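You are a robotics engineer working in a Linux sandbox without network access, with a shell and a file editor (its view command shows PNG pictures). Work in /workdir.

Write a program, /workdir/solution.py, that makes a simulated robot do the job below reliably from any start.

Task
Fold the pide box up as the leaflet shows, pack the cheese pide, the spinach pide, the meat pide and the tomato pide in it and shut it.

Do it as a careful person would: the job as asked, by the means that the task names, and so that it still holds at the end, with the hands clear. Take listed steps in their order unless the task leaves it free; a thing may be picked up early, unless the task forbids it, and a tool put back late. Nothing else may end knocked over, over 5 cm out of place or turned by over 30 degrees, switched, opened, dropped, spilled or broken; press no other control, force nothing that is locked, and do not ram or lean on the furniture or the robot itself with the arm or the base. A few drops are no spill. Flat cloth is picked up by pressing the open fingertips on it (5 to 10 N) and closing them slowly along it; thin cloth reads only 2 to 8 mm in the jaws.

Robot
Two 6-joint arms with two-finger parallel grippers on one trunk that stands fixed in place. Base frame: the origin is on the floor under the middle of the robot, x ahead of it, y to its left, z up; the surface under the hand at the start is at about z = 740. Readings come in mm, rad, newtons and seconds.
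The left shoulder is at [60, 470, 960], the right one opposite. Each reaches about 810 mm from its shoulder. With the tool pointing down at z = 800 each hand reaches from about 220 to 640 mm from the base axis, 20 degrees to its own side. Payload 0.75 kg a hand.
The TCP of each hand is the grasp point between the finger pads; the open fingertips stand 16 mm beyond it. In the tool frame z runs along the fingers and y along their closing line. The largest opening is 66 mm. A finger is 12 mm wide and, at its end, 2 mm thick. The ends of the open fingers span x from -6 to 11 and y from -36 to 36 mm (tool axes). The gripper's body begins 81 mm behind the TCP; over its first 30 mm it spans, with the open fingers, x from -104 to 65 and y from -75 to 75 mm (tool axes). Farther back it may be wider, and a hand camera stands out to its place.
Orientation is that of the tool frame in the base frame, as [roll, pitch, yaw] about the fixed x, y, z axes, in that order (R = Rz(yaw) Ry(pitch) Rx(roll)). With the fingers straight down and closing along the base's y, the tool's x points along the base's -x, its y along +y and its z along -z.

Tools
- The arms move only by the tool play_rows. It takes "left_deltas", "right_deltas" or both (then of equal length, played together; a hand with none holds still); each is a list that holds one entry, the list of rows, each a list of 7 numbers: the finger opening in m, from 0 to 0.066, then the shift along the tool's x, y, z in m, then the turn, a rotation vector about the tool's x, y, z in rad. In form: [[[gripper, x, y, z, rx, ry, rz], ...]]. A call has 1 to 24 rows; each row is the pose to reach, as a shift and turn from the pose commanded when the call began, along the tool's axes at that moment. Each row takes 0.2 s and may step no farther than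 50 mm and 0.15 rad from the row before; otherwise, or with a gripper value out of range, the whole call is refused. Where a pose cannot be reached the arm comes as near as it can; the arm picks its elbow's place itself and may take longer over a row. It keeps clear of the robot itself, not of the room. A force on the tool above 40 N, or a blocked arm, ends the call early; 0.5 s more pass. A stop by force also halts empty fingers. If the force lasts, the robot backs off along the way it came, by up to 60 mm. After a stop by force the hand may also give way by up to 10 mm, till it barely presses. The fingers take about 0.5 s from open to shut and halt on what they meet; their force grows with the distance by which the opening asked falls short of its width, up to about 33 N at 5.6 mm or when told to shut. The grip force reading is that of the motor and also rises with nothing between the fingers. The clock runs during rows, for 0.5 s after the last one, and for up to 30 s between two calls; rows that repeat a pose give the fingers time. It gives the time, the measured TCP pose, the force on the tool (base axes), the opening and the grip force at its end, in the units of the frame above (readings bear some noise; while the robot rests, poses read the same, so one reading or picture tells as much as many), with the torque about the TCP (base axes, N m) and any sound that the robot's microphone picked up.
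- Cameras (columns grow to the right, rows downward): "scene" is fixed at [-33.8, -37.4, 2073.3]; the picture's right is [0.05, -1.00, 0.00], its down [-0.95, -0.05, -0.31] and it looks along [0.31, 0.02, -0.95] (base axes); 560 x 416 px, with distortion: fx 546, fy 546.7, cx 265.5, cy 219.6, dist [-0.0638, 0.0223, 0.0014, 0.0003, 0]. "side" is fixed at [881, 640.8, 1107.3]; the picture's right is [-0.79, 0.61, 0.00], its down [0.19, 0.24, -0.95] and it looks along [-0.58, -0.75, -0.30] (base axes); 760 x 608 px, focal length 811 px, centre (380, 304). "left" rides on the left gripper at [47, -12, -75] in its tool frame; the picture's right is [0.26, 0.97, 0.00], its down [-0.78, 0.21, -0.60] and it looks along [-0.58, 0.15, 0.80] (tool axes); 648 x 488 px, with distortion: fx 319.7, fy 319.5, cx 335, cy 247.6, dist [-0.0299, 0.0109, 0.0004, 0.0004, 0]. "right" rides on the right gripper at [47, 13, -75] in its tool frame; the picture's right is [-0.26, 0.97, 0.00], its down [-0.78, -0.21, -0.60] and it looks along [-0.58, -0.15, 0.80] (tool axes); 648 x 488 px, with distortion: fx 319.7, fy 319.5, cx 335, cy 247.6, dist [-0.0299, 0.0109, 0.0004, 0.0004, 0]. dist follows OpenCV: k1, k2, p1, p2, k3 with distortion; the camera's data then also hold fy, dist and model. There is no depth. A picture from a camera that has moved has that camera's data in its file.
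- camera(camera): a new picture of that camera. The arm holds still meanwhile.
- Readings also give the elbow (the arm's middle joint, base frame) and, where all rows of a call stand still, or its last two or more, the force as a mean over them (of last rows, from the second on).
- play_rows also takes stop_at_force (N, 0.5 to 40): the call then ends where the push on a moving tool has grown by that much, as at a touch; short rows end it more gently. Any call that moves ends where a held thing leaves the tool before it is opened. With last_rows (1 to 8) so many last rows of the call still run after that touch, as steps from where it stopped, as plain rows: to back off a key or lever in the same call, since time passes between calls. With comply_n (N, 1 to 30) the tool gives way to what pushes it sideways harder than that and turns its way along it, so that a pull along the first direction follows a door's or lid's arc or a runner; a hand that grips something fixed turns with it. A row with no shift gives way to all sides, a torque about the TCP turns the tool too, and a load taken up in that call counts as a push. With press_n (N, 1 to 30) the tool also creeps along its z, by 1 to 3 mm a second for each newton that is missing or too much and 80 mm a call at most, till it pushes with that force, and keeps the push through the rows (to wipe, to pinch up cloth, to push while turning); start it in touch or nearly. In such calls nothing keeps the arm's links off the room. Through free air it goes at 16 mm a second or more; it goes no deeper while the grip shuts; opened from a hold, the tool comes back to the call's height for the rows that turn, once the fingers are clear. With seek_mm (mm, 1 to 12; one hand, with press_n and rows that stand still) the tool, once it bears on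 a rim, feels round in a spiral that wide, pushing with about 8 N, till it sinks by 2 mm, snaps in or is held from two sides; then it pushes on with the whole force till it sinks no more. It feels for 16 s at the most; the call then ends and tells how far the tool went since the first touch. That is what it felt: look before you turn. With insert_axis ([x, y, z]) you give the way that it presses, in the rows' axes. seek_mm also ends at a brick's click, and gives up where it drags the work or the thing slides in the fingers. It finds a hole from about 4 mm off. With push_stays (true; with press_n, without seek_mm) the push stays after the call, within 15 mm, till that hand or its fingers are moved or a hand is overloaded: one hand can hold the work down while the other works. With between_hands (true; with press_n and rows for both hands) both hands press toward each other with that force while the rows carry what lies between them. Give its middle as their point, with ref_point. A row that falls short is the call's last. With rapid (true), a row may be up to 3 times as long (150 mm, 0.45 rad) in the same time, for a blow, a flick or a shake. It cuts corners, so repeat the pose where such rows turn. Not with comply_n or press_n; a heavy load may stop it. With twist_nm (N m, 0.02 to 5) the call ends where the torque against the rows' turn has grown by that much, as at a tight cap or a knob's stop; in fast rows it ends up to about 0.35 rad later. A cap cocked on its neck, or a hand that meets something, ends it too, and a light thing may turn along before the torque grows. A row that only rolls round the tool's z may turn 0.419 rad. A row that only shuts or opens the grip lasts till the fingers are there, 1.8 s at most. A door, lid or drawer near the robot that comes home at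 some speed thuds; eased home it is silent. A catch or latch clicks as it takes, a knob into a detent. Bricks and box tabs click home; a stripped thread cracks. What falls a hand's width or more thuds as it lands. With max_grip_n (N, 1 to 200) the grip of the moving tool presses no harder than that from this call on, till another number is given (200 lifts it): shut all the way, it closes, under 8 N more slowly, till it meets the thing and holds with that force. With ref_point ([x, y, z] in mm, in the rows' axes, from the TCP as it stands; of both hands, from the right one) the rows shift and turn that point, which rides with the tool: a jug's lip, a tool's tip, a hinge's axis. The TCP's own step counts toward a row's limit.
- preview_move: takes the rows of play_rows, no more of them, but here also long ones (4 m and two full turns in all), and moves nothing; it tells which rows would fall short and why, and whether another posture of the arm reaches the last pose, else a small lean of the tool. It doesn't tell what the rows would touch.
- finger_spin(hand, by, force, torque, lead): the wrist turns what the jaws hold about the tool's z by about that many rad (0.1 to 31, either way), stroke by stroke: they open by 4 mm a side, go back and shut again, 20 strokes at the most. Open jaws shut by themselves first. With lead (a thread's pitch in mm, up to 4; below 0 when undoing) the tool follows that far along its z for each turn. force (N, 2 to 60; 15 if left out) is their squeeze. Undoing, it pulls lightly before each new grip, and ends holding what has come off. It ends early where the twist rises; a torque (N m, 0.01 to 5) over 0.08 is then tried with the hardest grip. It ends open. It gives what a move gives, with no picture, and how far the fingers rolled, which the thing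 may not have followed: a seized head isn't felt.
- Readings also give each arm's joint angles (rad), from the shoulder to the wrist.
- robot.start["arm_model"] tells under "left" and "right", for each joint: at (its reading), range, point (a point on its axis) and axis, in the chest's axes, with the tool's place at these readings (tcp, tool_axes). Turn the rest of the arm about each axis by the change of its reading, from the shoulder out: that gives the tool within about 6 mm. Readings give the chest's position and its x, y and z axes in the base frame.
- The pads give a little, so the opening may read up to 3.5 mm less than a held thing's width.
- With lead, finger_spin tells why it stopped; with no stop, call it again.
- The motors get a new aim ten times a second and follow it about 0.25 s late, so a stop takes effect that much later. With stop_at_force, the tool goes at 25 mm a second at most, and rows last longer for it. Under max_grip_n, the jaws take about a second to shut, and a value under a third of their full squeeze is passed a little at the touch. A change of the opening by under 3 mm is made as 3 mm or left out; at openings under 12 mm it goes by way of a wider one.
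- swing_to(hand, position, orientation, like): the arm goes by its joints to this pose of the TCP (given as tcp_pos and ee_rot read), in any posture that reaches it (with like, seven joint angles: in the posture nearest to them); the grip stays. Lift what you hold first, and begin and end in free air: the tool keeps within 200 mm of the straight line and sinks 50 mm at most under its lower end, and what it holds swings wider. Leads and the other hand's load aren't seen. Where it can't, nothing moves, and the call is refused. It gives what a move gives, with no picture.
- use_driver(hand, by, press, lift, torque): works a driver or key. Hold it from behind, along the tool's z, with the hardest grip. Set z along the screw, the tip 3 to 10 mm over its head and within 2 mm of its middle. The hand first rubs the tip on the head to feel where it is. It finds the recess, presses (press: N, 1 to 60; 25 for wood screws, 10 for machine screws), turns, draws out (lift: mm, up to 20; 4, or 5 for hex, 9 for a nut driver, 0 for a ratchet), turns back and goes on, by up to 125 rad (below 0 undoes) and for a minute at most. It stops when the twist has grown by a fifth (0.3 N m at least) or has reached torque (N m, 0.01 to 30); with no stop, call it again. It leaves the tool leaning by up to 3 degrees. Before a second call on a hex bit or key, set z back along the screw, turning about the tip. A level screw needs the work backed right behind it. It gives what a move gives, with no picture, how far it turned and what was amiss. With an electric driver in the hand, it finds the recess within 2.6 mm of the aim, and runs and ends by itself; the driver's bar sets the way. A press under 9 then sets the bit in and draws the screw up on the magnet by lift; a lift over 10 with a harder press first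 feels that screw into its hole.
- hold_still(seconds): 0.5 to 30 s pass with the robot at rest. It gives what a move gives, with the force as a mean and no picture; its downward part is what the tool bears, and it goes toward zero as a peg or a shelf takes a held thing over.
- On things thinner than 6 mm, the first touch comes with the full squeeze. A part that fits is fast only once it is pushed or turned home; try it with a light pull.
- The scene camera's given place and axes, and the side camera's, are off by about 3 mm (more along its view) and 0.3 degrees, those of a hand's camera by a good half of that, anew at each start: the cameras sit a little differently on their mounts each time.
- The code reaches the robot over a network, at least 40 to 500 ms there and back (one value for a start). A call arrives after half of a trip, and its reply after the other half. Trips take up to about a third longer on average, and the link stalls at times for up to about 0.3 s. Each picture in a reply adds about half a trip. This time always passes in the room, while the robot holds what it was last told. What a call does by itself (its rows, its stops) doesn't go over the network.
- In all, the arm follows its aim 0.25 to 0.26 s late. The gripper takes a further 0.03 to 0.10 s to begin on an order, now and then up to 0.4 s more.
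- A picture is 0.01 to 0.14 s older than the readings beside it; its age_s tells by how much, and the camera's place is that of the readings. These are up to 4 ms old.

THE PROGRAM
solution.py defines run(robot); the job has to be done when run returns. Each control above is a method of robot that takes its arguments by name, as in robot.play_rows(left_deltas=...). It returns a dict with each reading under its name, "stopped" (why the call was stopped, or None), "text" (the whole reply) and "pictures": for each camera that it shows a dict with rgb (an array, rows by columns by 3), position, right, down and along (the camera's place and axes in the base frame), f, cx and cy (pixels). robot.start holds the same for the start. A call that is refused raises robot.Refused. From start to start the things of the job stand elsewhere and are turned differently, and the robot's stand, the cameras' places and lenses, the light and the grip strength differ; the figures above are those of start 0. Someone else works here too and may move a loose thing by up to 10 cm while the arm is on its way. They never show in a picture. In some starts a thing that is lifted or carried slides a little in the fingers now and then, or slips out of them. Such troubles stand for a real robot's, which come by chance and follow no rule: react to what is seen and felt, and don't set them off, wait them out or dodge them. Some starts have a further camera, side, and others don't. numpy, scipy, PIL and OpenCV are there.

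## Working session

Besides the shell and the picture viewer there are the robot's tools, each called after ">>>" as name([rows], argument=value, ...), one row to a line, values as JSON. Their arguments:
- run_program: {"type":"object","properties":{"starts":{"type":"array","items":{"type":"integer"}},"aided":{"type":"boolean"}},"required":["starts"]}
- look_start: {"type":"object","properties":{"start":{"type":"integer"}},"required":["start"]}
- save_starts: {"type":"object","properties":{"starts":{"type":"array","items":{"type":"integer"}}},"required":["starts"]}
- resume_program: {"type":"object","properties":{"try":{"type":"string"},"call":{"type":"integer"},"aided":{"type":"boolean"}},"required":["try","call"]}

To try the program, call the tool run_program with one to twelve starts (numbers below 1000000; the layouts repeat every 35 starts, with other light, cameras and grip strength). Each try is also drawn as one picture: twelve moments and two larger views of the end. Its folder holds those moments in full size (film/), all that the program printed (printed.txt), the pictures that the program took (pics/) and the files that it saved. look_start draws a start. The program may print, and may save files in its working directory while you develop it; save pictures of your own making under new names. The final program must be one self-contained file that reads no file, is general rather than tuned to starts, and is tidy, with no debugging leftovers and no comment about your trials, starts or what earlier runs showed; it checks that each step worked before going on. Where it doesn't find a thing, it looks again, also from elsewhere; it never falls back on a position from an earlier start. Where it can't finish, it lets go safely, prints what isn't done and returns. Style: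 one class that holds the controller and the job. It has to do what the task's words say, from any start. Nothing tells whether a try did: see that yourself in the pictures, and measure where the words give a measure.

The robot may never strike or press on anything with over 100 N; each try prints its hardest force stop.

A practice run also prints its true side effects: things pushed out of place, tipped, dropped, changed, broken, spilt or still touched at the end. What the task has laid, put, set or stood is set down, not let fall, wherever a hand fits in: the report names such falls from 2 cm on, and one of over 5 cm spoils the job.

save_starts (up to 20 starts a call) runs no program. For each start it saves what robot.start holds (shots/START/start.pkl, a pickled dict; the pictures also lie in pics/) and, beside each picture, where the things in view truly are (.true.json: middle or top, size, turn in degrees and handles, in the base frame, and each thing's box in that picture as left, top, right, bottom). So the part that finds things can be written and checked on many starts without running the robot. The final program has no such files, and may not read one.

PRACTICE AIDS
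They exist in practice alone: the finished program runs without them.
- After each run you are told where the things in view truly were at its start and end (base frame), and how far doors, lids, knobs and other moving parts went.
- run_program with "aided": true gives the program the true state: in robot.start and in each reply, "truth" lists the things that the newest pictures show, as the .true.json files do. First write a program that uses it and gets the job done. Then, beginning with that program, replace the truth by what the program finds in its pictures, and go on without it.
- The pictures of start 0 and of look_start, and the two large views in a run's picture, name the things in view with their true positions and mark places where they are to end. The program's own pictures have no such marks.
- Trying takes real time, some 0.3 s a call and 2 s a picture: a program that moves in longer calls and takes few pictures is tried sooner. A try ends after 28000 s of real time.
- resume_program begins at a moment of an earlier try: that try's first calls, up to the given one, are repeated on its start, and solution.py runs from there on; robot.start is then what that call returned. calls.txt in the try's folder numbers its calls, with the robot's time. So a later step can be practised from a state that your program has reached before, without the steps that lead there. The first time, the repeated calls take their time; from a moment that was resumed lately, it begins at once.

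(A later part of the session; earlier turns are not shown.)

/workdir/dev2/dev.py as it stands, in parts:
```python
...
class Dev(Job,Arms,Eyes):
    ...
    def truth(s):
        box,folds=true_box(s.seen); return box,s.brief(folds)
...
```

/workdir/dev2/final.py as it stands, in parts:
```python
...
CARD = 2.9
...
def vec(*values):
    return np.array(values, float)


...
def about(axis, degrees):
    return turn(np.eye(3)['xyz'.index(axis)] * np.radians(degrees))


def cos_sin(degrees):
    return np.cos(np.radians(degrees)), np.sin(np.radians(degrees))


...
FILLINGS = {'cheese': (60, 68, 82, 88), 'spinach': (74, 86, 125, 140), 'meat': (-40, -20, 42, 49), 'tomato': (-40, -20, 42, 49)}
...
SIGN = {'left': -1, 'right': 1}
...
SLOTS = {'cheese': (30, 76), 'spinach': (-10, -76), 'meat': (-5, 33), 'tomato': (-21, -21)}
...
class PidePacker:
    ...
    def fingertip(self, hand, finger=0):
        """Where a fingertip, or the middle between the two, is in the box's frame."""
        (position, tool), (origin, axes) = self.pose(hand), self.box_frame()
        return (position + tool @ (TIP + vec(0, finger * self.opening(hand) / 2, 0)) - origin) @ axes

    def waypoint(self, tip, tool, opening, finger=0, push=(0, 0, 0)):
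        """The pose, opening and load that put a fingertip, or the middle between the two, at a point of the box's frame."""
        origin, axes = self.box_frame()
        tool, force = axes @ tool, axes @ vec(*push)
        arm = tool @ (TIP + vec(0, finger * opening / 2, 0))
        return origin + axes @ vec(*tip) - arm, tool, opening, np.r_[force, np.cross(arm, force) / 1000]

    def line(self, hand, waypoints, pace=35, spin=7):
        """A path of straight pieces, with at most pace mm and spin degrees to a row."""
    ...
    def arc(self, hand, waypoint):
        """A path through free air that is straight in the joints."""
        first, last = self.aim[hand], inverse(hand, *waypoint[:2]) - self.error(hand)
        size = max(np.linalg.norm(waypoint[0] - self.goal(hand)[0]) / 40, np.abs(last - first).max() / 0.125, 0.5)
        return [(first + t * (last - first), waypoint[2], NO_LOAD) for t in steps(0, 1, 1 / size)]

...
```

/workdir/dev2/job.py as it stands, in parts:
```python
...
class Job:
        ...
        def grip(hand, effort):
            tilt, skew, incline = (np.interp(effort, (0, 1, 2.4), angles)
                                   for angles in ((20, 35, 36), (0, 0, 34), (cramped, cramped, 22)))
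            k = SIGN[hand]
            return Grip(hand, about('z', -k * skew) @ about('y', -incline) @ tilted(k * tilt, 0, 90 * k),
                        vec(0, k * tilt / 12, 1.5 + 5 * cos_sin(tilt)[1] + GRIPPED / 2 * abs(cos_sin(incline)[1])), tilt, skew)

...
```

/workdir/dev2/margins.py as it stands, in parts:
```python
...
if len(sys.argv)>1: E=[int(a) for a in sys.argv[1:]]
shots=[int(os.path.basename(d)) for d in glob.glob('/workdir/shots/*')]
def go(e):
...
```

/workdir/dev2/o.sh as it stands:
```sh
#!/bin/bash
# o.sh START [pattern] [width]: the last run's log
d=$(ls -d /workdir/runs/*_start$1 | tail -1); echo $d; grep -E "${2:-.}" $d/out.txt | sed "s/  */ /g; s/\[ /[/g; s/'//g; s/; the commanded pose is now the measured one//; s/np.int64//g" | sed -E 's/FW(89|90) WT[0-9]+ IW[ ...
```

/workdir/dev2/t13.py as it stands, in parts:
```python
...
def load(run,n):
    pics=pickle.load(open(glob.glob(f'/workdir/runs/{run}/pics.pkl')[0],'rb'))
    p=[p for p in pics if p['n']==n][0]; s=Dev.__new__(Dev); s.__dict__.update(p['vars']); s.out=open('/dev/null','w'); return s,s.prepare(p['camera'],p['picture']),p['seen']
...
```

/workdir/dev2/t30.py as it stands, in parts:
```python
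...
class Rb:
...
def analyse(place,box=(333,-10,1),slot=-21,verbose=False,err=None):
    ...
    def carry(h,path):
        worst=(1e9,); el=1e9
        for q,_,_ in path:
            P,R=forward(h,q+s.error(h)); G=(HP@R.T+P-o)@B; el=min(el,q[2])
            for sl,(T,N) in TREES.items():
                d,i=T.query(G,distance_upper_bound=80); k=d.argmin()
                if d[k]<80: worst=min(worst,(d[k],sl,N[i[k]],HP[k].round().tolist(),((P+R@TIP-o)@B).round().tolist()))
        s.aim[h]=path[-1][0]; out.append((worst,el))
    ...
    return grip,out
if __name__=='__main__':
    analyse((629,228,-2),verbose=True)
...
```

```bash
cd /workdir/runs && for s in 84 85; do echo == $s; cat 085_start$s/printed.txt | cut -c1-200; awk '{d=$2-p; p=$2; if ($2>185 && $2<420) printf "%s:%s(%.1f) ", $1, ($4=="play_rows"?"p":$4=="camera"?"CAM":"H"), d}' 085_start$s/calls.txt; echo; ls 085_start$s/pics | grep png | tr '\n' ' ' | cut -c1-1500; echo; done; grep -h "heard" 08[0-4]*/out.txt 07*/out.txt | sed 's/.*heard/heard/' | sort | uniq -c
```

```text
== 84
Could not fold and lock the front wall: stopped in row 3 (right hand): the force on the tool passed its limit at 41 N (the readings are from after the stop); the commanded pose is now the measured one
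Could not fold and lock the front wall: stopped in row 4 (right hand): the force on the tool passed its limit at 41 N (the readings are from after the stop); the commanded pose is now the measured one
The box is folded, packed and shut.
109:p(2.8) 110:p(1.4) 111:p(1.2) 112:CAM(0.1) 113:p(1.4) 114:CAM(0.2) 115:p(1.1) 116:p(1.9) 117:p(1.4) 118:p(3.5) 119:p(2.2) 120:p(2.6) 121:p(2.4) 122:CAM(0.1) 123:p(1.6) 124:p(1.2) 125:p(3.4) 126:p(1.0) 127:p(3.0) 128:p(3.0) 129:p(2.9) 130:p(2.6) 131:p(3.6) 132:p(2.6) 133:p(1.8) 134:p(1.3) 135:p(0.8) 136:p(1.6) 137:p(1.0) 138:p(1.2) 139:p(1.5) 140:p(2.2) 141:p(2.8) 142:CAM(0.1) 143:CAM(1.5) 144:p(4.0) 145:CAM(0.1) 146:p(3.2) 147:p(1.6) 148:p(3.2) 149:p(3.7) 150:p(2.6) 151:p(1.8) 152:p(1.4) 153:p(1.0) 154:p(1.6) 155:p(1.0) 156:p(1.2) 157:p(1.2) 158:p(2.3) 159:p(2.8) 160:CAM(0.1) 161:CAM(2.0) 162:p(3.7) 163:CAM(0.1) 164:CAM(1.9) 165:CAM(0.2) 166:p(1.6) 167:p(1.4) 168:p(1.9) 169:CAM(0.0) 170:CAM(0.4) 171:CAM(0.3) 172:p(1.2) 173:CAM(0.1) 174:CAM(0.2) 175:CAM(0.3) 176:p(1.0) 177:CAM(0.1) 178:CAM(0.3) 179:CAM(0.2) 180:p(1.0) 181:CAM(0.1) 182:CAM(0.3) 183:CAM(0.3) 184:p(2.1) 185:p(2.4) 186:CAM(0.1) 187:p(3.0) 188:p(1.5) 189:p(2.4) 190:p(3.6) 191:p(2.6) 192:p(2.6) 193:p(1.6) 194:p(1.7) 195:p(1.6) 196:p(1.2) 197:p(1.0) 198:p(2.1) 199:p(2.0) 200:p(2.0) 201:p(1.5) 202:H(3.6) 203:H(3.6) 204:p(2.0) 205:p(1.7) 206:H(6.5) 207:p(2.7) 208:CAM(0.1) 209:CAM(0.3) 210:p(1.6) 211:p(1.6) 212:p(1.3) 213:CAM(0.1) 214:CAM(1.9) 215:p(1.8) 216:p(1.1) 217:p(2.0) 218:p(4.6) 219:CAM(0.1) 220:p(1.8) 221:p(3.9) 222:p(4.0) 223:H(8.6) 224:p(4.4) 225:p(2.0) 226:CAM(0.1) 227:p(3.7) 228:CAM(0.1) 229:p(1.8) 230:p(3.8) 231:p(4.1) 232:H(8.6) 
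000_left.png 000_right.png 000_scene.png 000_side.png 001_scene.png 004_left.png 005_right.png 007_left.png 008_right.png 011_left.png 012_right.png 014_left.png 015_right.png 016_scene.png 019_scene.png 020_left.png 021_right.png 026_scene.png 027_left.png 028_right.png 030_scene.png 031_left.png 032_right.png 034_scene.png 035_left.png 036_right.png 038_scene.png 039_left.png 040_right.png 043_scene.png 048_right.png 050_right.png 060_right.png 077_right.png 078_left.png 080_scene.png 081_left.png 082_right.png 087_scene.png 088_left.png 089_right.png 092_scene.png 096_right.png 099_right.png 108_right.png 124_right.png 125_left.png 127_scene.png 131_right.png 133_right.png 143_right.png 166_scene.png 167_scene.png 169_scene.png 186_scene.png 187_scene.png 189_scene.png 190_left.png 191_right.png 195_scene.png 196_left.png 197_right.png 199_scene.png 200_left.png 201_right.png 203_scene.png 204_left.png 205_right.png 207_scene.png 208_left.png 209_right.png 212_scene.png 236_left.png 237_right.png 241_scene.png 242_right.png 247_left.png 255_left.png 257_left.png 266_left.png 270_right.png 272_scene.png 276_left.png 278_left.png 287_left.png 296_left.png 297_scene.png 299_left.png 307_left.png 308_scene.png 310_left.png 315_left.png 316_scene.png 320_left.png 329_left.png 330_scene.png 332_left.png 337_left.png 338_scene.png 340_left.png 346_left.png 347_scene.png 349_right.png 351_scene.png 353_scene.png 354_right.png 356_scene.png 358_left.png 360_left.png 362_left.png 37

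== 85
Could not fold and lock the front wall: the tabs have not clicked
The box is folded, packed and shut.
112:p(1.8) 113:p(1.4) 114:p(3.3) 115:p(2.7) 116:p(2.5) 117:p(2.2) 118:CAM(0.1) 119:p(1.6) 120:p(1.2) 121:p(3.2) 122:p(1.0) 123:p(3.0) 124:p(3.0) 125:p(3.0) 126:p(2.6) 127:p(3.6) 128:p(2.6) 129:p(2.4) 130:p(1.9) 131:p(1.1) 132:p(0.8) 133:p(2.1) 134:p(1.9) 135:p(1.8) 136:p(1.0) 137:p(2.0) 138:p(2.2) 139:p(2.0) 140:p(1.4) 141:H(3.6) 142:H(3.6) 143:H(3.6) 144:H(3.6) 145:H(3.6) 146:H(3.6) 147:H(3.6) 148:H(3.6) 149:H(3.6) 150:H(3.6) 151:H(3.6) 152:H(3.6) 153:H(3.6) 154:H(3.6) 155:H(3.5) 156:H(3.6) 157:H(3.6) 158:H(3.6) 159:H(3.6) 160:H(3.6) 161:p(2.0) 162:p(1.6) 163:H(6.6) 164:p(2.6) 165:p(1.0) 166:p(1.0) 167:p(1.2) 168:p(1.3) 169:p(1.8) 170:p(4.2) 171:CAM(0.1) 172:CAM(2.1) 173:p(4.4) 174:CAM(0.0) 175:p(3.2) 176:p(1.5) 177:p(3.0) 178:p(3.6) 179:p(2.6) 180:p(1.8) 181:p(1.6) 182:p(2.2) 183:p(2.2) 184:p(1.3) 185:p(0.8) 186:p(1.2) 187:p(1.0) 188:p(2.0) 189:p(2.1) 190:p(1.8) 191:p(1.4) 192:H(3.6) 193:H(3.6) 194:H(3.6) 195:p(2.0) 196:p(1.6) 197:H(6.6) 198:p(2.6) 199:CAM(0.1) 200:CAM(0.3) 201:p(1.7) 202:p(1.6) 203:p(1.0) 204:CAM(0.1) 205:CAM(2.1) 206:p(1.8) 207:p(1.0) 208:p(2.4) 209:p(5.2) 210:CAM(0.0) 
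000_left.png 000_right.png 000_scene.png 000_side.png 001_scene.png 004_left.png 005_right.png 007_left.png 008_right.png 011_left.png 012_right.png 014_left.png 015_right.png 016_scene.png 019_scene.png 020_left.png 021_right.png 026_scene.png 027_left.png 028_right.png 030_scene.png 031_left.png 032_right.png 035_scene.png 040_right.png 042_right.png 052_right.png 069_right.png 070_left.png 072_scene.png 073_left.png 074_right.png 079_scene.png 080_left.png 081_right.png 083_scene.png 084_left.png 085_right.png 088_scene.png 092_right.png 095_right.png 105_right.png 120_right.png 121_left.png 123_scene.png 127_right.png 129_right.png 139_right.png 201_scene.png 202_scene.png 204_scene.png 231_left.png 232_right.png 237_scene.png 238_right.png 243_left.png 251_left.png 253_left.png 261_left.png 266_right.png 268_scene.png 272_left.png 274_left.png 283_left.png 292_left.png 293_scene.png 295_left.png 303_left.png 304_scene.png 306_left.png 311_left.png 312_scene.png 315_left.png 324_left.png 325_scene.png 327_left.png 332_left.png 333_scene.png 335_left.png 341_left.png 342_scene.png 344_right.png 346_scene.png 348_scene.png 349_right.png 351_scene.png 353_left.png 355_left.png 357_left.png 366_scene.png 372_scene.png 373_right.png 375_scene.png 380_scene.png 381_right.png 383_scene.png 385_scene.png 386_right.png 388_scene.png 390_left.png 392_left.png 394_left.png 403_scene.png 409_scene.png 410_right.png 412_scene.png 417_scene.png 418_right.png 420_scene.png 422_scene.png

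     29 heard: click, click']
      1 heard: thud']
```

```bash
cd /workdir && python - <<'E'
import cv2,numpy as np
d='runs/085_start84/pics/'
ims=[]
for n in ('124_right','125_left','143_right'):
    im=cv2.resize(cv2.imread(d+n+'.png'),(520,390)); ims.append(im)
for n in ('127_scene','166_scene','186_scene'):
    im=cv2.imread(d+n+'.png'); h,w=im.shape[:2]; print(h,w)
    ims.append(cv2.resize(im[int(h*.3):int(h*.9),int(w*.25):int(w*.85)],(520,390),interpolation=cv2.INTER_CUBIC))
cv2.imwrite('/tmp/v.png',np.vstack([np.hstack(ims[:3]),np.hstack(ims[3:])]))
E
```

```text
416 560
416 560
416 560
```

View /tmp/v.png

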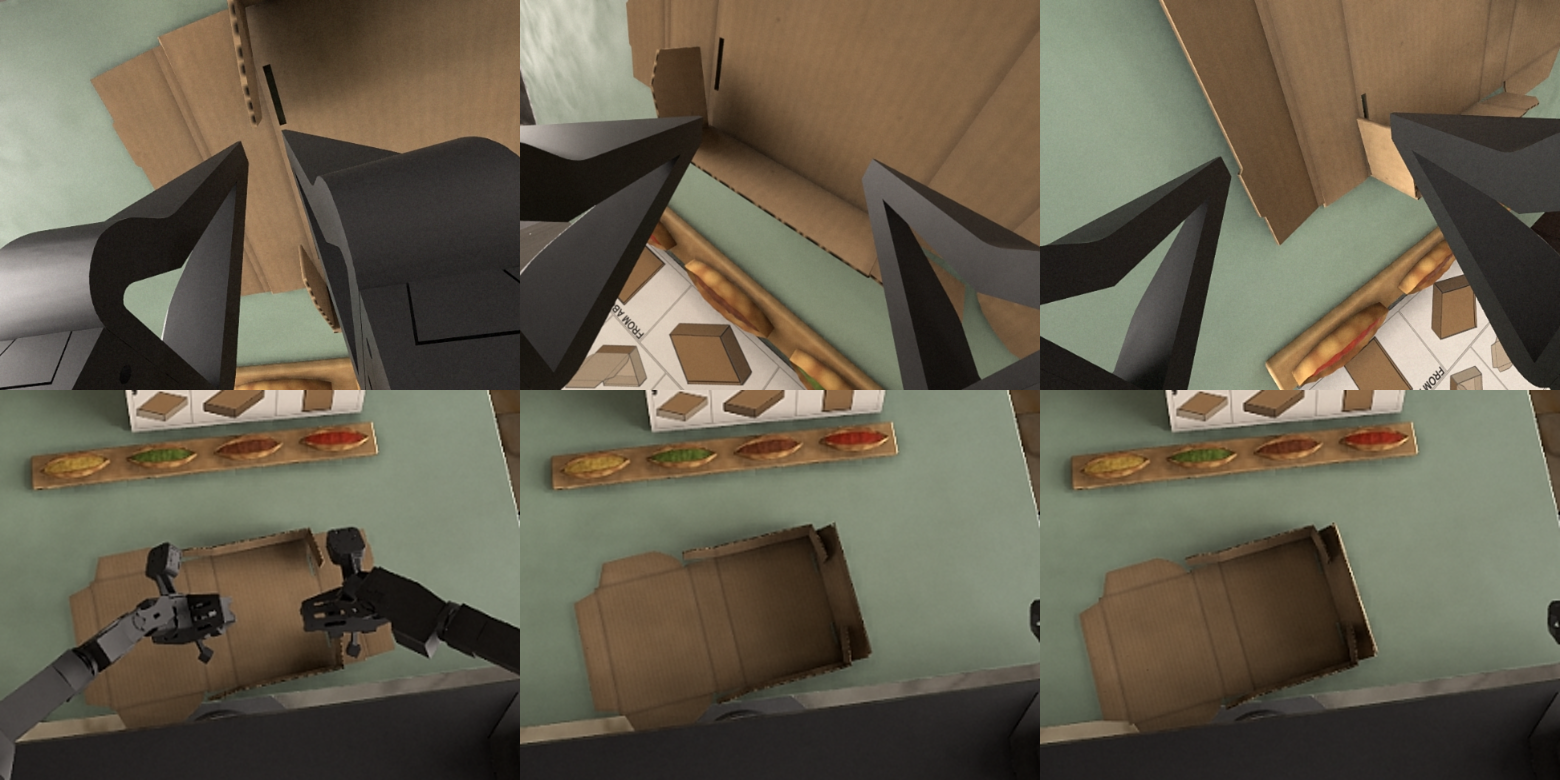

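```bash
cd /workdir/dev2 && cat > t31.py <<'E'
import pickle,glob,re,numpy as np,sys
np.set_printoptions(precision=0,suppress=True,linewidth=200)
for d in sorted(glob.glob('/workdir/runs/08[0-4]_*')):
    try: M=pickle.load(open(d+'/moves.pkl','rb')); L=open(d+'/out.txt').read()
    except Exception: continue
    m=re.search(r'\[(\d+) \d+s\] rolled',L)
    if not m: continue
    n=int(m[1]); F=[np.linalg.norm(x['wrench'][:3]) for x in M if x['hand']=='right' and n-7<=x['n']<=n+1]
    big=sorted(((np.linalg.norm(x['wrench'][:3]),x['n'],x['hand']) for x in M),reverse=True)[:3]
    print(d[-12:],np.array(F),' top',[(round(f),k-n,h[0]) for f,k,h in big])
E
python t31.py; ./o.sh 39 'hemmed|rolled|squeezed|peek|creased|pulling|pressing' 230 | sed -n 8,24p
```

```text
/082_start23 [ 1.  5.  4. 22. 22. 23. 19.]  top [(34, 8, 'l'), (30, 128, 'r'), (28, 50, 'r')]
/082_start27 [ 6.  6.  9. 14. 16. 13.]  top [(32, 7, 'l'), (32, 126, 'r'), (31, 79, 'l')]
/082_start28 [ 6.  6. 30. 13. 15. 17.]  top [(30, 7, 'l'), (30, -5, 'r'), (27, -33, 'l')]
/082_start31 [ 2.  6.  2. 17. 24. 23. 22.]  top [(34, 7, 'l'), (26, -31, 'l'), (25, -21, 'r')]
/082_start33 [ 6.  4. 14. 22. 22. 22.]  top [(32, 56, 'r'), (30, 7, 'l'), (27, -25, 'r')]
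/082_start37 [ 2.  7.  4. 24. 26. 25. 23.]  top [(32, 95, 'l'), (31, -29, 'l'), (28, 99, 'l')]
/082_start39 [ 9. 11. 16. 19. 16.]  top [(33, 51, 'r'), (33, 7, 'l'), (27, 153, 'r')]
/082_start45 [ 5.  2.  6. 11. 14. 15.]  top [(32, -59, 'r'), (30, 7, 'l'), (26, -33, 'l')]
/082_start51 [ 6.  6. 13. 14. 18. 16.]  top [(31, 8, 'l'), (31, 151, 'r'), (30, 58, 'r')]
/082_start52 [ 2.  5.  6. 19. 22. 22. 18.]  top [(34, 111, 'r'), (30, 7, 'l'), (30, -55, 'r')]
/082_start61 [ 6.  5. 15. 22. 22. 21.]  top [(31, 7, 'l'), (28, 49, 'r'), (27, -24, 'r')]
/082_start64 [ 5.  3. 12. 16. 16. 17.]  top [(32, 7, 'l'), (27, -33, 'l'), (26, -97, 'r')]
/084_start18 [ 2.  7.  6. 15. 23. 21. 17.]  top [(36, 10, 'l'), (28, -97, 'r'), (28, -29, 'l')]
/084_start19 [ 1.  5.  5. 15. 23. 21. 19.]  top [(29, 8, 'l'), (28, -30, 'l'), (27, 54, 'r')]
/084_start20 [10. 13. 15. 19. 20.]  top [(28, 7, 'l'), (27, 57, 'l'), (27, 298, 'r')]
/084_start22 [ 4.  4. 11. 17. 17. 17.]  top [(31, 7, 'l'), (30, 55, 'r'), (26, 61, 'l')]
/084_start23 [ 2.  7.  7. 20. 24. 23. 20.]  top [(35, 9, 'l'), (30, -31, 'l'), (28, -54, 'r')]
/084_start33 [ 3.  6.  6. 17. 16. 19. 19.]  top [(32, 7, 'l'), (26, -30, 'l'), (26, -54, 'r')]
/084_start35 [ 3.  5.  3. 17. 20. 19. 21.]  top [(32, 7, 'l'), (28, 61, 'l'), (27, 52, 'r')]
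/084_start36 [ 2.  5.  5. 17. 24. 23. 19.]  top [(32, 7, 'l'), (28, -30, 'l'), (25, -53, 'r')]
/084_start37 [ 6.  5. 13. 14. 17. 15.]  top [(35, 8, 'l'), (29, -54, 'r'), (29, 56, 'r')]
/084_start38 [ 5.  7. 20. 21. 20. 19.]  top [(32, 8, 'l'), (27, -25, 'r'), (26, -33, 'l')]
/084_start39 [ 6.  5. 13. 19. 20. 19.]  top [(31, 7, 'l'), (29, 123, 'r'), (29, 58, 'r')]
/084_start52 [ 2.  6.  4. 21. 24. 23. 18.]  top [(32, 7, 'l'), (30, -53, 'r'), (29, 310, 'r')]
[129 227s] MARK creased front 129
[138 245s] rolled right tip [39.1 -65.7 26.7] err [2.8 6. 12.5] rot [1.1 -0.9 0.1] F [-8.3 -6.8 13.8] gap 19.3
[139 245s] peek right [346.3 -87.1 4.7] nbe-10 fs86 fbe-10 
[140 247s] squeezed right tip [39.3 -74.5 23.7] err [3.1 2.9 10.2] rot [0.7 -0.6 0.3] F [-7.8 -9. 12.6] gap 10.6
[141 247s] peek right [346.3 -87.1 4.8] FW91 WT54 IW123 nbe-10 fs87 fbe-10 
[155 288s] pulling right tip [43.7 -78.3 24.6] err [-0.4 -4.3 -5.3] rot [-0.2 0.3 -0. ] F [2.1 -0.6 -3.7] gap 10.4
[155 288s] pressing left tip [-78.1 -98.3 55.1] err [1.8 -1.2 1.2] rot [-0. -0.7 0.1] F [2.6 -7.4 27.8] gap 0.0
[156 288s] peek right [344.6 -93.4 9.3] nbe-10 
[207 398s] peek left [333.9 -17.7 -0. ] FLAP46 ns92 fs92 
[216 414s] peek scene [334. -17.6 -0. ] BW25 LID14 FLAP23 ns92 
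[219 428s] peek scene [334.3 -17.3 -0.3] BW90 FLAP23 ns92 fbe90 
[313 609s] peek left [337.9 -30.1 2. ] BW39 FLAP56 nbe90 nw92 fbe87 fw92 
[352 674s] peek left [345.1 -30.3 2.4] WT76 IW103 BW39 fbe87 fw92 
[391 739s] peek right [344.7 -30.3 2.4] FLAP56 fbe87 
[430 801s] peek right [344.9 -30.3 2.3] FLAP56 
[453 849s] peek scene [345.3 -29.6 2.4] BW90 LID51 FLAP56 nbe90 fbe90 
[455 851s] peek scene [345.4 -29.5 2.4] BW91 LID70 FLAP56 nbe90 fbe90 
```

```bash
cd /workdir/dev2 && ls ../shots | tr '\n' ' '; nproc; cat > t32.py <<'E'
import sys; sys.path.insert(0,'/workdir/dev2')
from t30 import *
import job,itertools,glob
from multiprocessing import Pool
places=[]
for S in sorted({int(os.path.basename(d)) for d in glob.glob('/workdir/shots/*')}):
    if S>=35: continue
    T=util.truth(S)
    for k in FILLINGS:
        t=T.get(k+' pide')
        if t and t['centre'][1]>-15: places.append((S,k,(*t['centre'][:2],t['yaw']%180-90)))
def make(X1,X2,Y2,X3,Y3,lean):
    def put(self, grip, x):
        hand, dip = grip.hand, grip.tilt - 20
        tool, clear = about('x', -SIGN[hand] * dip) @ grip.tool, 66 + 62 * cos_sin(dip)[1]
        def over(height, opening, back=0):
            return self.waypoint(vec(x, 4, CARD + height) + grip.tip - back * tool[:, 2], tool, opening)
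        def passing(x, y, lean=0):
            return self.waypoint(vec(x, y, CARD + 72) + grip.tip, about('y', lean) @ grip.tool, 0)
        start, inward = self.fingertip(hand), np.degrees(np.arcsin(min(0, grip.tool[0, 2])))
        self.carry(hand, self.arc(hand, passing(np.interp(start[1],(Y3,Y2,Y2+1),(X3,X2,X1)), start[1])))
        self.carry(hand, self.line(hand, [passing(np.interp(min(start[1],y),(Y3,Y2),(X3,X2)), min(start[1], y), inward) for y in (Y2,Y3)], 12))
        self.carry(hand, self.line(hand, [over(clear, 0)], 12))
    return put
def ev(c):
    job.Job.put=make(*c) if c else ORIG; C=[];E=[]
    for S,k,p in places[::2]:
        for box in ((322,-15,-2),(350,-12,3)):
            g,out=analyse(p,box,SLOTS[k][0])
            C.append([o[0][0] if o[0][0]<1e8 else 80 for o in out]); E.append([o[1] for o in out])
    C,E=np.array(C),np.array(E)
    return c,C.min(0).round(),np.percentile(C,10,axis=0).round(),(E.min(0)*100).round(),(np.percentile(E,10,axis=0)*100).round()
ORIG=job.Job.put
if __name__=='__main__':
    print(len(places))
    with Pool(os.cpu_count()) as P:
        for r in P.imap(ev,[None,(200,195,120,165,45,0),(205,200,130,170,45,0),(205,195,110,160,25,0),(210,195,100,170,20,0),(200,195,110,150,10,0)]): print(*r)
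E
OMP_NUM_THREADS=1 OPENBLAS_NUM_THREADS=1 timeout 500 python t32.py
```

```text
0 1 10 11 12 13 14 15 16 17 18 19 2 20 21 22 23 24 25 26 27 28 29 3 30 31 32 33 34 35 36 4 5 6 7 70 8 9 2
72
None [3. 0. 9.] [ 9.  2. 12.] [83. 81. 89.] [86. 83. 92.]
(200, 195, 120, 165, 45, 0) [19. 19. 11.] [32. 22. 14.] [82. 77. 81.] [86. 79. 85.]
(205, 200, 130, 170, 45, 0) [21. 21. 11.] [37. 24. 15.] [80. 72. 78.] [85. 74. 81.]
(205, 195, 110, 160, 25, 0) [22. 22. 21.] [37. 26. 22.] [81. 64. 71.] [85. 66. 75.]
(210, 195, 100, 170, 20, 0) [26. 26. 23.] [42. 29. 23.] [75. 43. 56.] [83. 47. 61.]
(200, 195, 110, 150, 10, 0) [22. 22. 24.] [32. 25. 24.] [82. 59. 68.] [86. 61. 72.]
```

```bash
cd /workdir/dev2 && sed -n 1,199p eyes.py; sed -n 226,302p eyes.py
```

```text
from geo import *


class Eyes:
    def start_estimate(self):
        self.state, spread = np.zeros(STATES), np.full(STATES, 0.15)
        self.mount, self.seen_from = {}, {}
        self.cast = {camera: np.zeros(2) for camera in MOUNT}
        self.tints = {camera: np.zeros(len(TINTS)) for camera in MOUNT}
        for hand in HANDS:
            spread[OFFSET[hand]] = vec(30, 20, 30, 50, 60, 60) / 1000
            spread[DRIFT[hand]] = DRIFT_SIZE
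            spread[MOUNT[hand]] = vec(1.7, 1.7, 1.7, 0.003, 0.003, 0.003)
            position, tool = self.read_pose(hand)
            axes, place = told_view(self.reply['pictures'][hand])
            self.mount[hand] = tool.T @ axes, tool.T @ (place - position)
            self.seen_from[hand] = self.joints(hand)
        spread[MOUNT['scene']] = vec(4, 4, 6, 0.006, 0.006, 0.006)
        self.mount['scene'] = told_view(self.reply['pictures']['scene'])
        self.doubt = np.diag(spread ** 2)

    def forget(self, part, spread, value=None):
        self.doubt[part, :] = self.doubt[:, part] = 0
        index = np.atleast_1d(np.arange(STATES)[part])
        self.doubt[index, index] = np.square(spread)
        if value is not None:
            self.state[part] = value

    def expect(self, crease, angle, spread=5):
        self.forget(FOLD[crease], spread, angle)

    def folds(self, state=None):
        state = self.state if state is None else state
        return {name: state[i] for name, i in FOLD.items()}

    def box_frame(self, state=None):
        x, y, yaw = (self.state if state is None else state)[BOX]
        return vec(x, y, TABLE), about('z', yaw)

    def error(self, hand, state=None):
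        state = self.state if state is None else state
        return state[OFFSET[hand]] + state[DRIFT[hand]]

    def on_mount(self, camera, state):
        axes, place = self.mount[camera]
        error = state[MOUNT[camera]]
        return turn(error[3:]) @ axes, place + error[:3]

    def view(self, picture, state=None):
        state, camera = self.state if state is None else state, picture['camera']
        axes, place = self.on_mount(camera, state)
        if camera == 'scene':
            return axes, place
        position, tool = forward(camera, picture['joints'] + self.error(camera, state))
        return tool @ axes, position + tool @ place

    def prepare(self, camera, picture):
        """Adds to a picture what the estimates need: the arm's joints and how far each pixel is card-coloured."""
        picture = dict(picture, camera=camera)
        if camera in HANDS:
            axes, place = told_view(picture)
            tool = axes @ self.mount[camera][0].T
            q = picture['joints'] = nudged(camera, self.joints(camera), place - tool @ self.mount[camera][1], tool)
            keep = np.exp(-np.abs(q - self.seen_from[camera]).max() / 0.5)
            self.seen_from[camera], part = q, DRIFT[camera]
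            self.state[part] *= keep
            self.doubt[part, :] *= keep
            self.doubt[:, part] *= keep
            self.doubt[part, part] += np.diag(DRIFT_SIZE ** 2) * (1.02 - keep ** 2)
        rgb = cv2.GaussianBlur(picture['rgb'].astype(np.float32), (0, 0), 0.8) + 4
        picture['warmth'], picture['yellowness'] = np.log(rgb[..., 0] / rgb[..., 1]), np.log(rgb[..., 1] / rgb[..., 2])
        picture['light'] = rgb.mean(2) * self.open_view(picture)
        return picture

    def open_view(self, picture):
        """Which pixels the robot's own stand, arms and fingers leave free."""
        camera, view, (height, width) = picture['camera'], self.view(picture), picture['rgb'].shape[:2]
        pixels = np.stack(np.meshgrid(np.arange(1.5, width, 4), np.arange(1.5, height, 4)), -1)
        way = unit(rays(picture, view, pixels))
        walls = (STAND[:, None] - view[1]) / way
        hidden = np.maximum(walls.min(0).max(1), 0) < walls.max(0).min(1)
        for hand in set(HANDS) - {camera}:
            position, tool, _, (shoulder, _, elbow, wrist, *_) = links(hand, self.joints(hand) + self.error(hand))
            balls = [(a + (b - a) * t, radius) for t in np.linspace(0, 1, 9)
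                     for a, b, radius in ((shoulder, elbow, 45), (elbow, wrist, 42), (wrist, position - 70 * tool[:, 2], 42))]
            balls += [(position + tool @ point, radius) for point, radius in gripper_balls(self.opening(hand))]
            for centre, radius in balls:
                ahead = way @ (centre - view[1])
                hidden |= (ahead > 0) & (np.sum((centre - view[1]) ** 2) - ahead ** 2 < (radius + 4) ** 2)
        free = np.uint8(~hidden.reshape(pixels.shape[:2])).repeat(4, 0).repeat(4, 1)[:height, :width].copy()
        if camera in HANDS:
            finger = np.vstack([FINGER_EDGE, [(-27, 6, -55), (21, 26, -42), (16, 4, -45), (5, 40, -45)]])
            for k in (-1, 1):
                corners = project(picture, self.on_mount(camera, self.state), (finger + [0, self.opening(camera) / 2, 0]) * [1, k, 1])
                hull = cv2.convexHull(np.int32(corners))
                cv2.polylines(cv2.fillConvexPoly(free, hull, 0), [hull], True, 0, 7)
        return free

    def refine(self, state, predict, measured, noise, softness):
        """The state that best fits the measurements and what was known before, its covariance, and the misfits."""
        size = np.sqrt(np.diag(self.doubt))
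        misfit = measured - predict(state)
        slope = np.zeros((len(misfit), STATES))
        for i in predict.parts:
            nudge = np.eye(STATES)[i] * (1e-4 if size[i] < 0.1 else 1e-2)
            slope[:, i] = (predict(state + nudge) + misfit - measured) / nudge[i]
        best, left = state, misfit
        for _ in range(4):
            weight = min(1, 40 / max(len(misfit), 1)) / (noise ** 2 + (softness / 3) ** 2 + left ** 2 / 2)
            doubt = np.linalg.solve(np.eye(STATES) + self.doubt @ (slope.T * weight) @ slope, self.doubt)
            best = self.state + doubt @ (slope.T * weight) @ (misfit + slope @ (state - self.state))
            left = misfit - slope @ (best - state)
        return best, (doubt + doubt.T) / 2, left

    def sight_fingers(self, hand, pictures):
        """Finds how a hand's camera sits on its mount from the outline of the open fingers."""
        lens = pictures[0]
        points, directions = along_outline(FINGER_EDGE, 2, 2)
        points = np.vstack([(points + [0, 33, 0]) * [1, k, 1] for k in (-1, 1)])
        directions = np.vstack([directions * [1, k, 1] for k in (-1, 1)])
        layers = [np.log(cv2.GaussianBlur(p['rgb'][..., i].astype(np.float32), (0, 0), 0.8) + 10)
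                  for p in pictures for i in range(3)]

        def outline(state):
            return project(lens, self.on_mount(hand, state), points)

        def contrasts(state, span):
            """Across the outline, the contrast that most pictures share: the fingers stay put while the background changes."""
            normal = unit(project(lens, self.on_mount(hand, state), points + directions / 10) - outline(state)) @ [[0, -1], [1, 0]]
            offsets = np.arange(-span - 1, span + 1.1, 0.5)
            cuts = np.array([sample(layer, outline(state)[:, None] + offsets[:, None] * normal[:, None]) for layer in layers])
            contrast = np.abs(cuts[..., 4:] - cuts[..., :-4]).reshape(len(pictures), 3, len(points), -1).mean(1)
            return normal, offsets[2:-2], np.median(contrast, 0)
        parts = range(STATES)[MOUNT[hand]]
        spreads = (np.eye(STATES) * np.sqrt(np.diag(self.doubt)))[parts]
        normal, offsets, contrast = contrasts(self.state, 36)
        slope = np.array([((outline(self.state + spread) - outline(self.state)) * normal).sum(1) for spread in spreads])
        guesses = 1.5 * np.random.default_rng(0).normal(size=(40000, 6))
        cells = np.clip(np.rint(2 * (guesses @ slope - offsets[0])).astype(int), 0, len(offsets) - 1)
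        support = np.sqrt(cv2.GaussianBlur(contrast, (9, 1), 2))[np.arange(len(points)), cells].sum(1)
        state = self.state + guesses[support.argmax()] @ spreads
        for span in (4, 3, 2):
            normal, offsets, contrast = contrasts(state, span)

            def predict(trial):
                return (outline(trial) * normal).sum(1)
            predict.parts = parts
            state, doubt, _ = self.refine(state, predict, predict(state) + peak_of(contrast, offsets)[0], 0.3, span - 2)
        self.state, self.doubt = state, doubt

    def panel_frames(self, state):
        origin, axes = self.box_frame(state)
        folds = self.folds(state)
        frames = [placed(name, folds) for name in PANELS]
        return np.array([origin + axes @ shift for shift, _ in frames]), np.array([axes @ fold for _, fold in frames])

    def skyline(self, picture, state):
        """The blank's edges that should show against the table: panel, point, pixel and outward direction."""
        view = self.view(picture, state)
        shifts, turns = self.panel_frames(state)
        axes = turns[RIM_PANEL]
        points = shifts[RIM_PANEL] + np.einsum('nij,nj->ni', axes, RIM_POINT)
        outward = np.einsum('nij,nj->ni', axes, RIM_OUTWARD)
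        pixels = project(picture, view, points)
        normal = unit(project(picture, view, points + np.cross(axes[..., 2], outward)) - pixels + 1e-9) @ [[0, -1], [1, 0]]
        normal *= np.where(((project(picture, view, points + outward) - pixels) * normal).sum(1) < 0, -1, 1)[:, None]
        face = np.sign(((project(picture, view, points + axes[..., 2]) - pixels) * normal).sum(1)) * CARD / 2
        points = points + axes[..., 2] * face[:, None]
        pixels = project(picture, view, points)
        depth = (points - view[1]) @ view[0][:, 2]
        clear = (depth > 40) & (np.abs(pixels - 300).max(1) < 600)
        for distance in (3, 7):
            direction = rays(picture, view, pixels + distance * normal)
            for shift, fold, (_, _, _, outline) in zip(shifts, turns, PANELS.values()):
                start, way = (view[1] - shift) @ fold, direction @ fold
                reach = (CARD / 2 - start[2]) / (way[:, 2] + 1e-9)
                hit = (start + way * reach[:, None])[:, None, :2] - outline
                sides = unit(np.roll(outline, -1, 0) - outline)
                clear &= (reach < 0) | ((hit[..., 1] * sides[:, 0] - hit[..., 0] * sides[:, 1]).min(1) < -0.8)
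        return (RIM_PANEL[clear], (RIM_POINT + face[:, None] * UP)[clear], pixels[clear], normal[clear], depth[clear])

    def cardness(self, picture):
        """1 where a pixel has the colour of card, -1 where it has that of the table."""
        if 'cardness' not in picture:
            grid = np.stack(np.meshgrid(np.arange(190, 480, 6), np.arange(-400, 400, 6), TABLE), -1).reshape(-1, 3)
            pixels = project(picture, self.view(picture), grid)
            warmth, light = sample(picture['warmth'], pixels), sample(picture['light'], pixels)
            shade = 0.25 * np.median(light[light > 0]) if light.any() else 0
            counts = self.tints[picture['camera']]
            counts += np.exp(-((warmth[light > shade, None] - TINTS) / 0.025) ** 2).sum(0)
            paired = np.sqrt(counts) + np.sqrt(np.interp(TINTS - CARD_OVER_TABLE, TINTS, counts))
            picture['tint'] = TINTS[np.argmax(paired * (TINTS > 0.04))]
            picture['cardness'] = np.clip((picture['warmth'] - picture['tint'] + 0.1) / 0.09, -1, 1) * (picture['light'] > shade)
            bare = sample(picture['cardness'], pixels) < -0.99
            if bare.sum() > 300:
                colour = vec(np.median(warmth[bare]), np.median(sample(picture['yellowness'], pixels)[bare]))
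                self.cast[picture['camera']] = colour - TABLE_COLOUR
        return picture['cardness']

    def fit(self, picture, state, span):
        """Fits the blank's outline to a picture. Gives state, covariance, and how many edge points were found and missed."""
        camera, cardness = picture['camera'], self.cardness(picture)
        for span in [s for s in (32, 22, 15, 10, 7) if s <= span] + [5, 3]:
            panel, point, pixels, normal, depth = self.skyline(picture, state)
            offsets = np.arange(-span - 3, span + 3.1, 0.5)
            cuts = pixels[:, None] + offsets[:, None] * normal[:, None]
            warmth, kind = sample(picture['warmth'], cuts, np.nan), sample(cardness, cuts)
            border = (kind[:, :-12] > 0.4) & (kind[:, 12:] < -0.4)
            shift, height = peak_of(np.where(border, np.nan_to_num(warmth[:, 4:-8] - warmth[:, 8:-4]), 0), offsets[6:-6])
            seen = height > 0.05

            def predict(trial):
                shifts, turns = self.panel_frames(trial)
                points = shifts[panel[seen]] + np.einsum('nij,nj->ni', turns[panel[seen]], point[seen])
                return (project(picture, self.view(picture, trial), points) * normal[seen]).sum(1)
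            parts = [MOUNT[camera], BOX] + ([OFFSET[camera], DRIFT[camera]] if camera in HANDS else [])
            predict.parts = [i for part in parts for i in range(STATES)[part]] + list(FOLD.values())
            noise = np.hypot(0.5, 0.3 * picture['f'] / depth[seen])
            state, doubt, misfit = self.refine(state, predict, ((pixels * normal).sum(1) + shift)[seen], noise, span - 3)
        found = np.zeros(len(panel), bool)
        found[seen] = np.abs(misfit) < 2.5 * noise
        inside, outside = (sample(cardness, pixels + k * normal) for k in (-4, 4))
        behind = at_height(picture, self.view(picture, state), pixels + 4 * normal, TABLE)[:, 0]
        bare = (behind > BARE_TABLE[0]) & (behind < BARE_TABLE[1])
        missed = ~found & ((inside < -0.6) | ((inside > 0.6) & (outside > 0.6) & bare))
        self.debug = pixels, found, missed, misfit  #dev
        return state, doubt, found.sum(), missed.sum()

    def colour(self, picture, pixels):
        """Hue and saturation of some pixels, with the camera's colour cast taken out, and whether they are in view."""
        self.cardness(picture)
        colour = np.stack([sample(picture[layer], pixels) for layer in ('warmth', 'yellowness')], -1) - self.cast[picture['camera']]
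        hue = np.degrees(np.arctan2(colour[..., 1], colour[..., 0]))
        saturation, shown = np.linalg.norm(colour, axis=-1), sample(np.float32(picture['light'] > 0), pixels)
        baked = (saturation * shown > 0.43) & (np.abs(hue - CRUST_HUE) < 10)
        return hue + (CRUST_HUE - np.median(hue[baked]) if baked.sum() > 50 else 0), saturation, shown

    def match_filling(self, picture, kind, middle, half, cell, floor, yaws, known, glare=False):
        """Likeness and place of the spot in a rectangle that looks most like this pide, apart from the known ones.

        Where glare is allowed for, grey counts as filling too: the filling shines and the crust does not."""
        def oval(offsets, yaw, size):
            radius = np.linalg.norm(offsets @ about('z', yaw)[:2, 1::-1] / (size[:2] / 2), axis=2)
            return np.clip(0.5 + (1 - radius) * size[1] / 2 / cell, 0, 1)
        margin = int(PIDE_SIZE[0] / 2 / cell) + 1
        x, y = (np.arange(-int(size / cell) - margin, int(size / cell) + margin + 1) * cell for size in half)
        grid = np.stack(np.meshgrid(middle[0] + x, middle[1] + y, floor + FILLING_SIZE[2]), -1)[:, :, 0]
        hue, saturation, shown = self.colour(picture, project(picture, self.view(picture), grid))
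        vivid = np.interp(saturation, SATURATION, (0, 1))
        vote = shown * (vivid * np.interp(hue, FILLINGS[kind], (-1, 1, 1, -1)) + (1 - vivid) * glare)
        taken = np.zeros(vote.shape, np.float32)
        for place in known:
            np.maximum(taken, oval(grid[..., :2] - place[:2], place[2], PIDE_SIZE + 12), taken)
        local = np.stack(np.meshgrid(*[np.arange(-margin, margin + 1) * cell] * 2), -1)
        best = (-np.inf,)
        for yaw in yaws:
            core, whole = (oval(local, yaw, size) for size in (FILLING_SIZE, PIDE_SIZE))
            pattern = core / core.sum() - (whole - core) / (whole - core).sum()
            likeness = (cv2.matchTemplate(np.float32(vote * (1 - taken)), np.float32(pattern / 2), cv2.TM_CCORR)
                        - cv2.matchTemplate(taken, np.float32(core / core.sum()), cv2.TM_CCORR))
            row, column = np.unravel_index(likeness.argmax(), likeness.shape)
            best = max(best, (likeness[row, column], *grid[row + margin, column + margin, :2], yaw))
        return best[0], vec(*best[1:])

    def spot_pide(self, picture, kind, middle, half, floor, known=(), glare=False):
        """The place of a pide with this kind's colour that lies on a floor within a rectangle, or None."""
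        _, place = self.match_filling(picture, kind, middle, half, 3, floor, range(-90, 90, 10), known, glare)
        likeness, place = self.match_filling(picture, kind, place, (8, 8), 1, floor, place[2] + np.arange(-7, 8), known, glare)
        self.log_pide(picture, kind, likeness, place, floor)  #dev
        return place if likeness > LIKENESS else None

    def redness(self, picture, place):
        """By how much red outshines green in the filling of a pide on the board."""
        line = vec(*place[:2], BOARD + FILLING_SIZE[2]) + np.outer(np.arange(-35, 36), about('z', place[2])[:, 1])
        rgb = picture['rgb'].astype(float)
        return np.median(sample(rgb[..., 0] - rgb[..., 1], project(picture, self.view(picture), line)))
```

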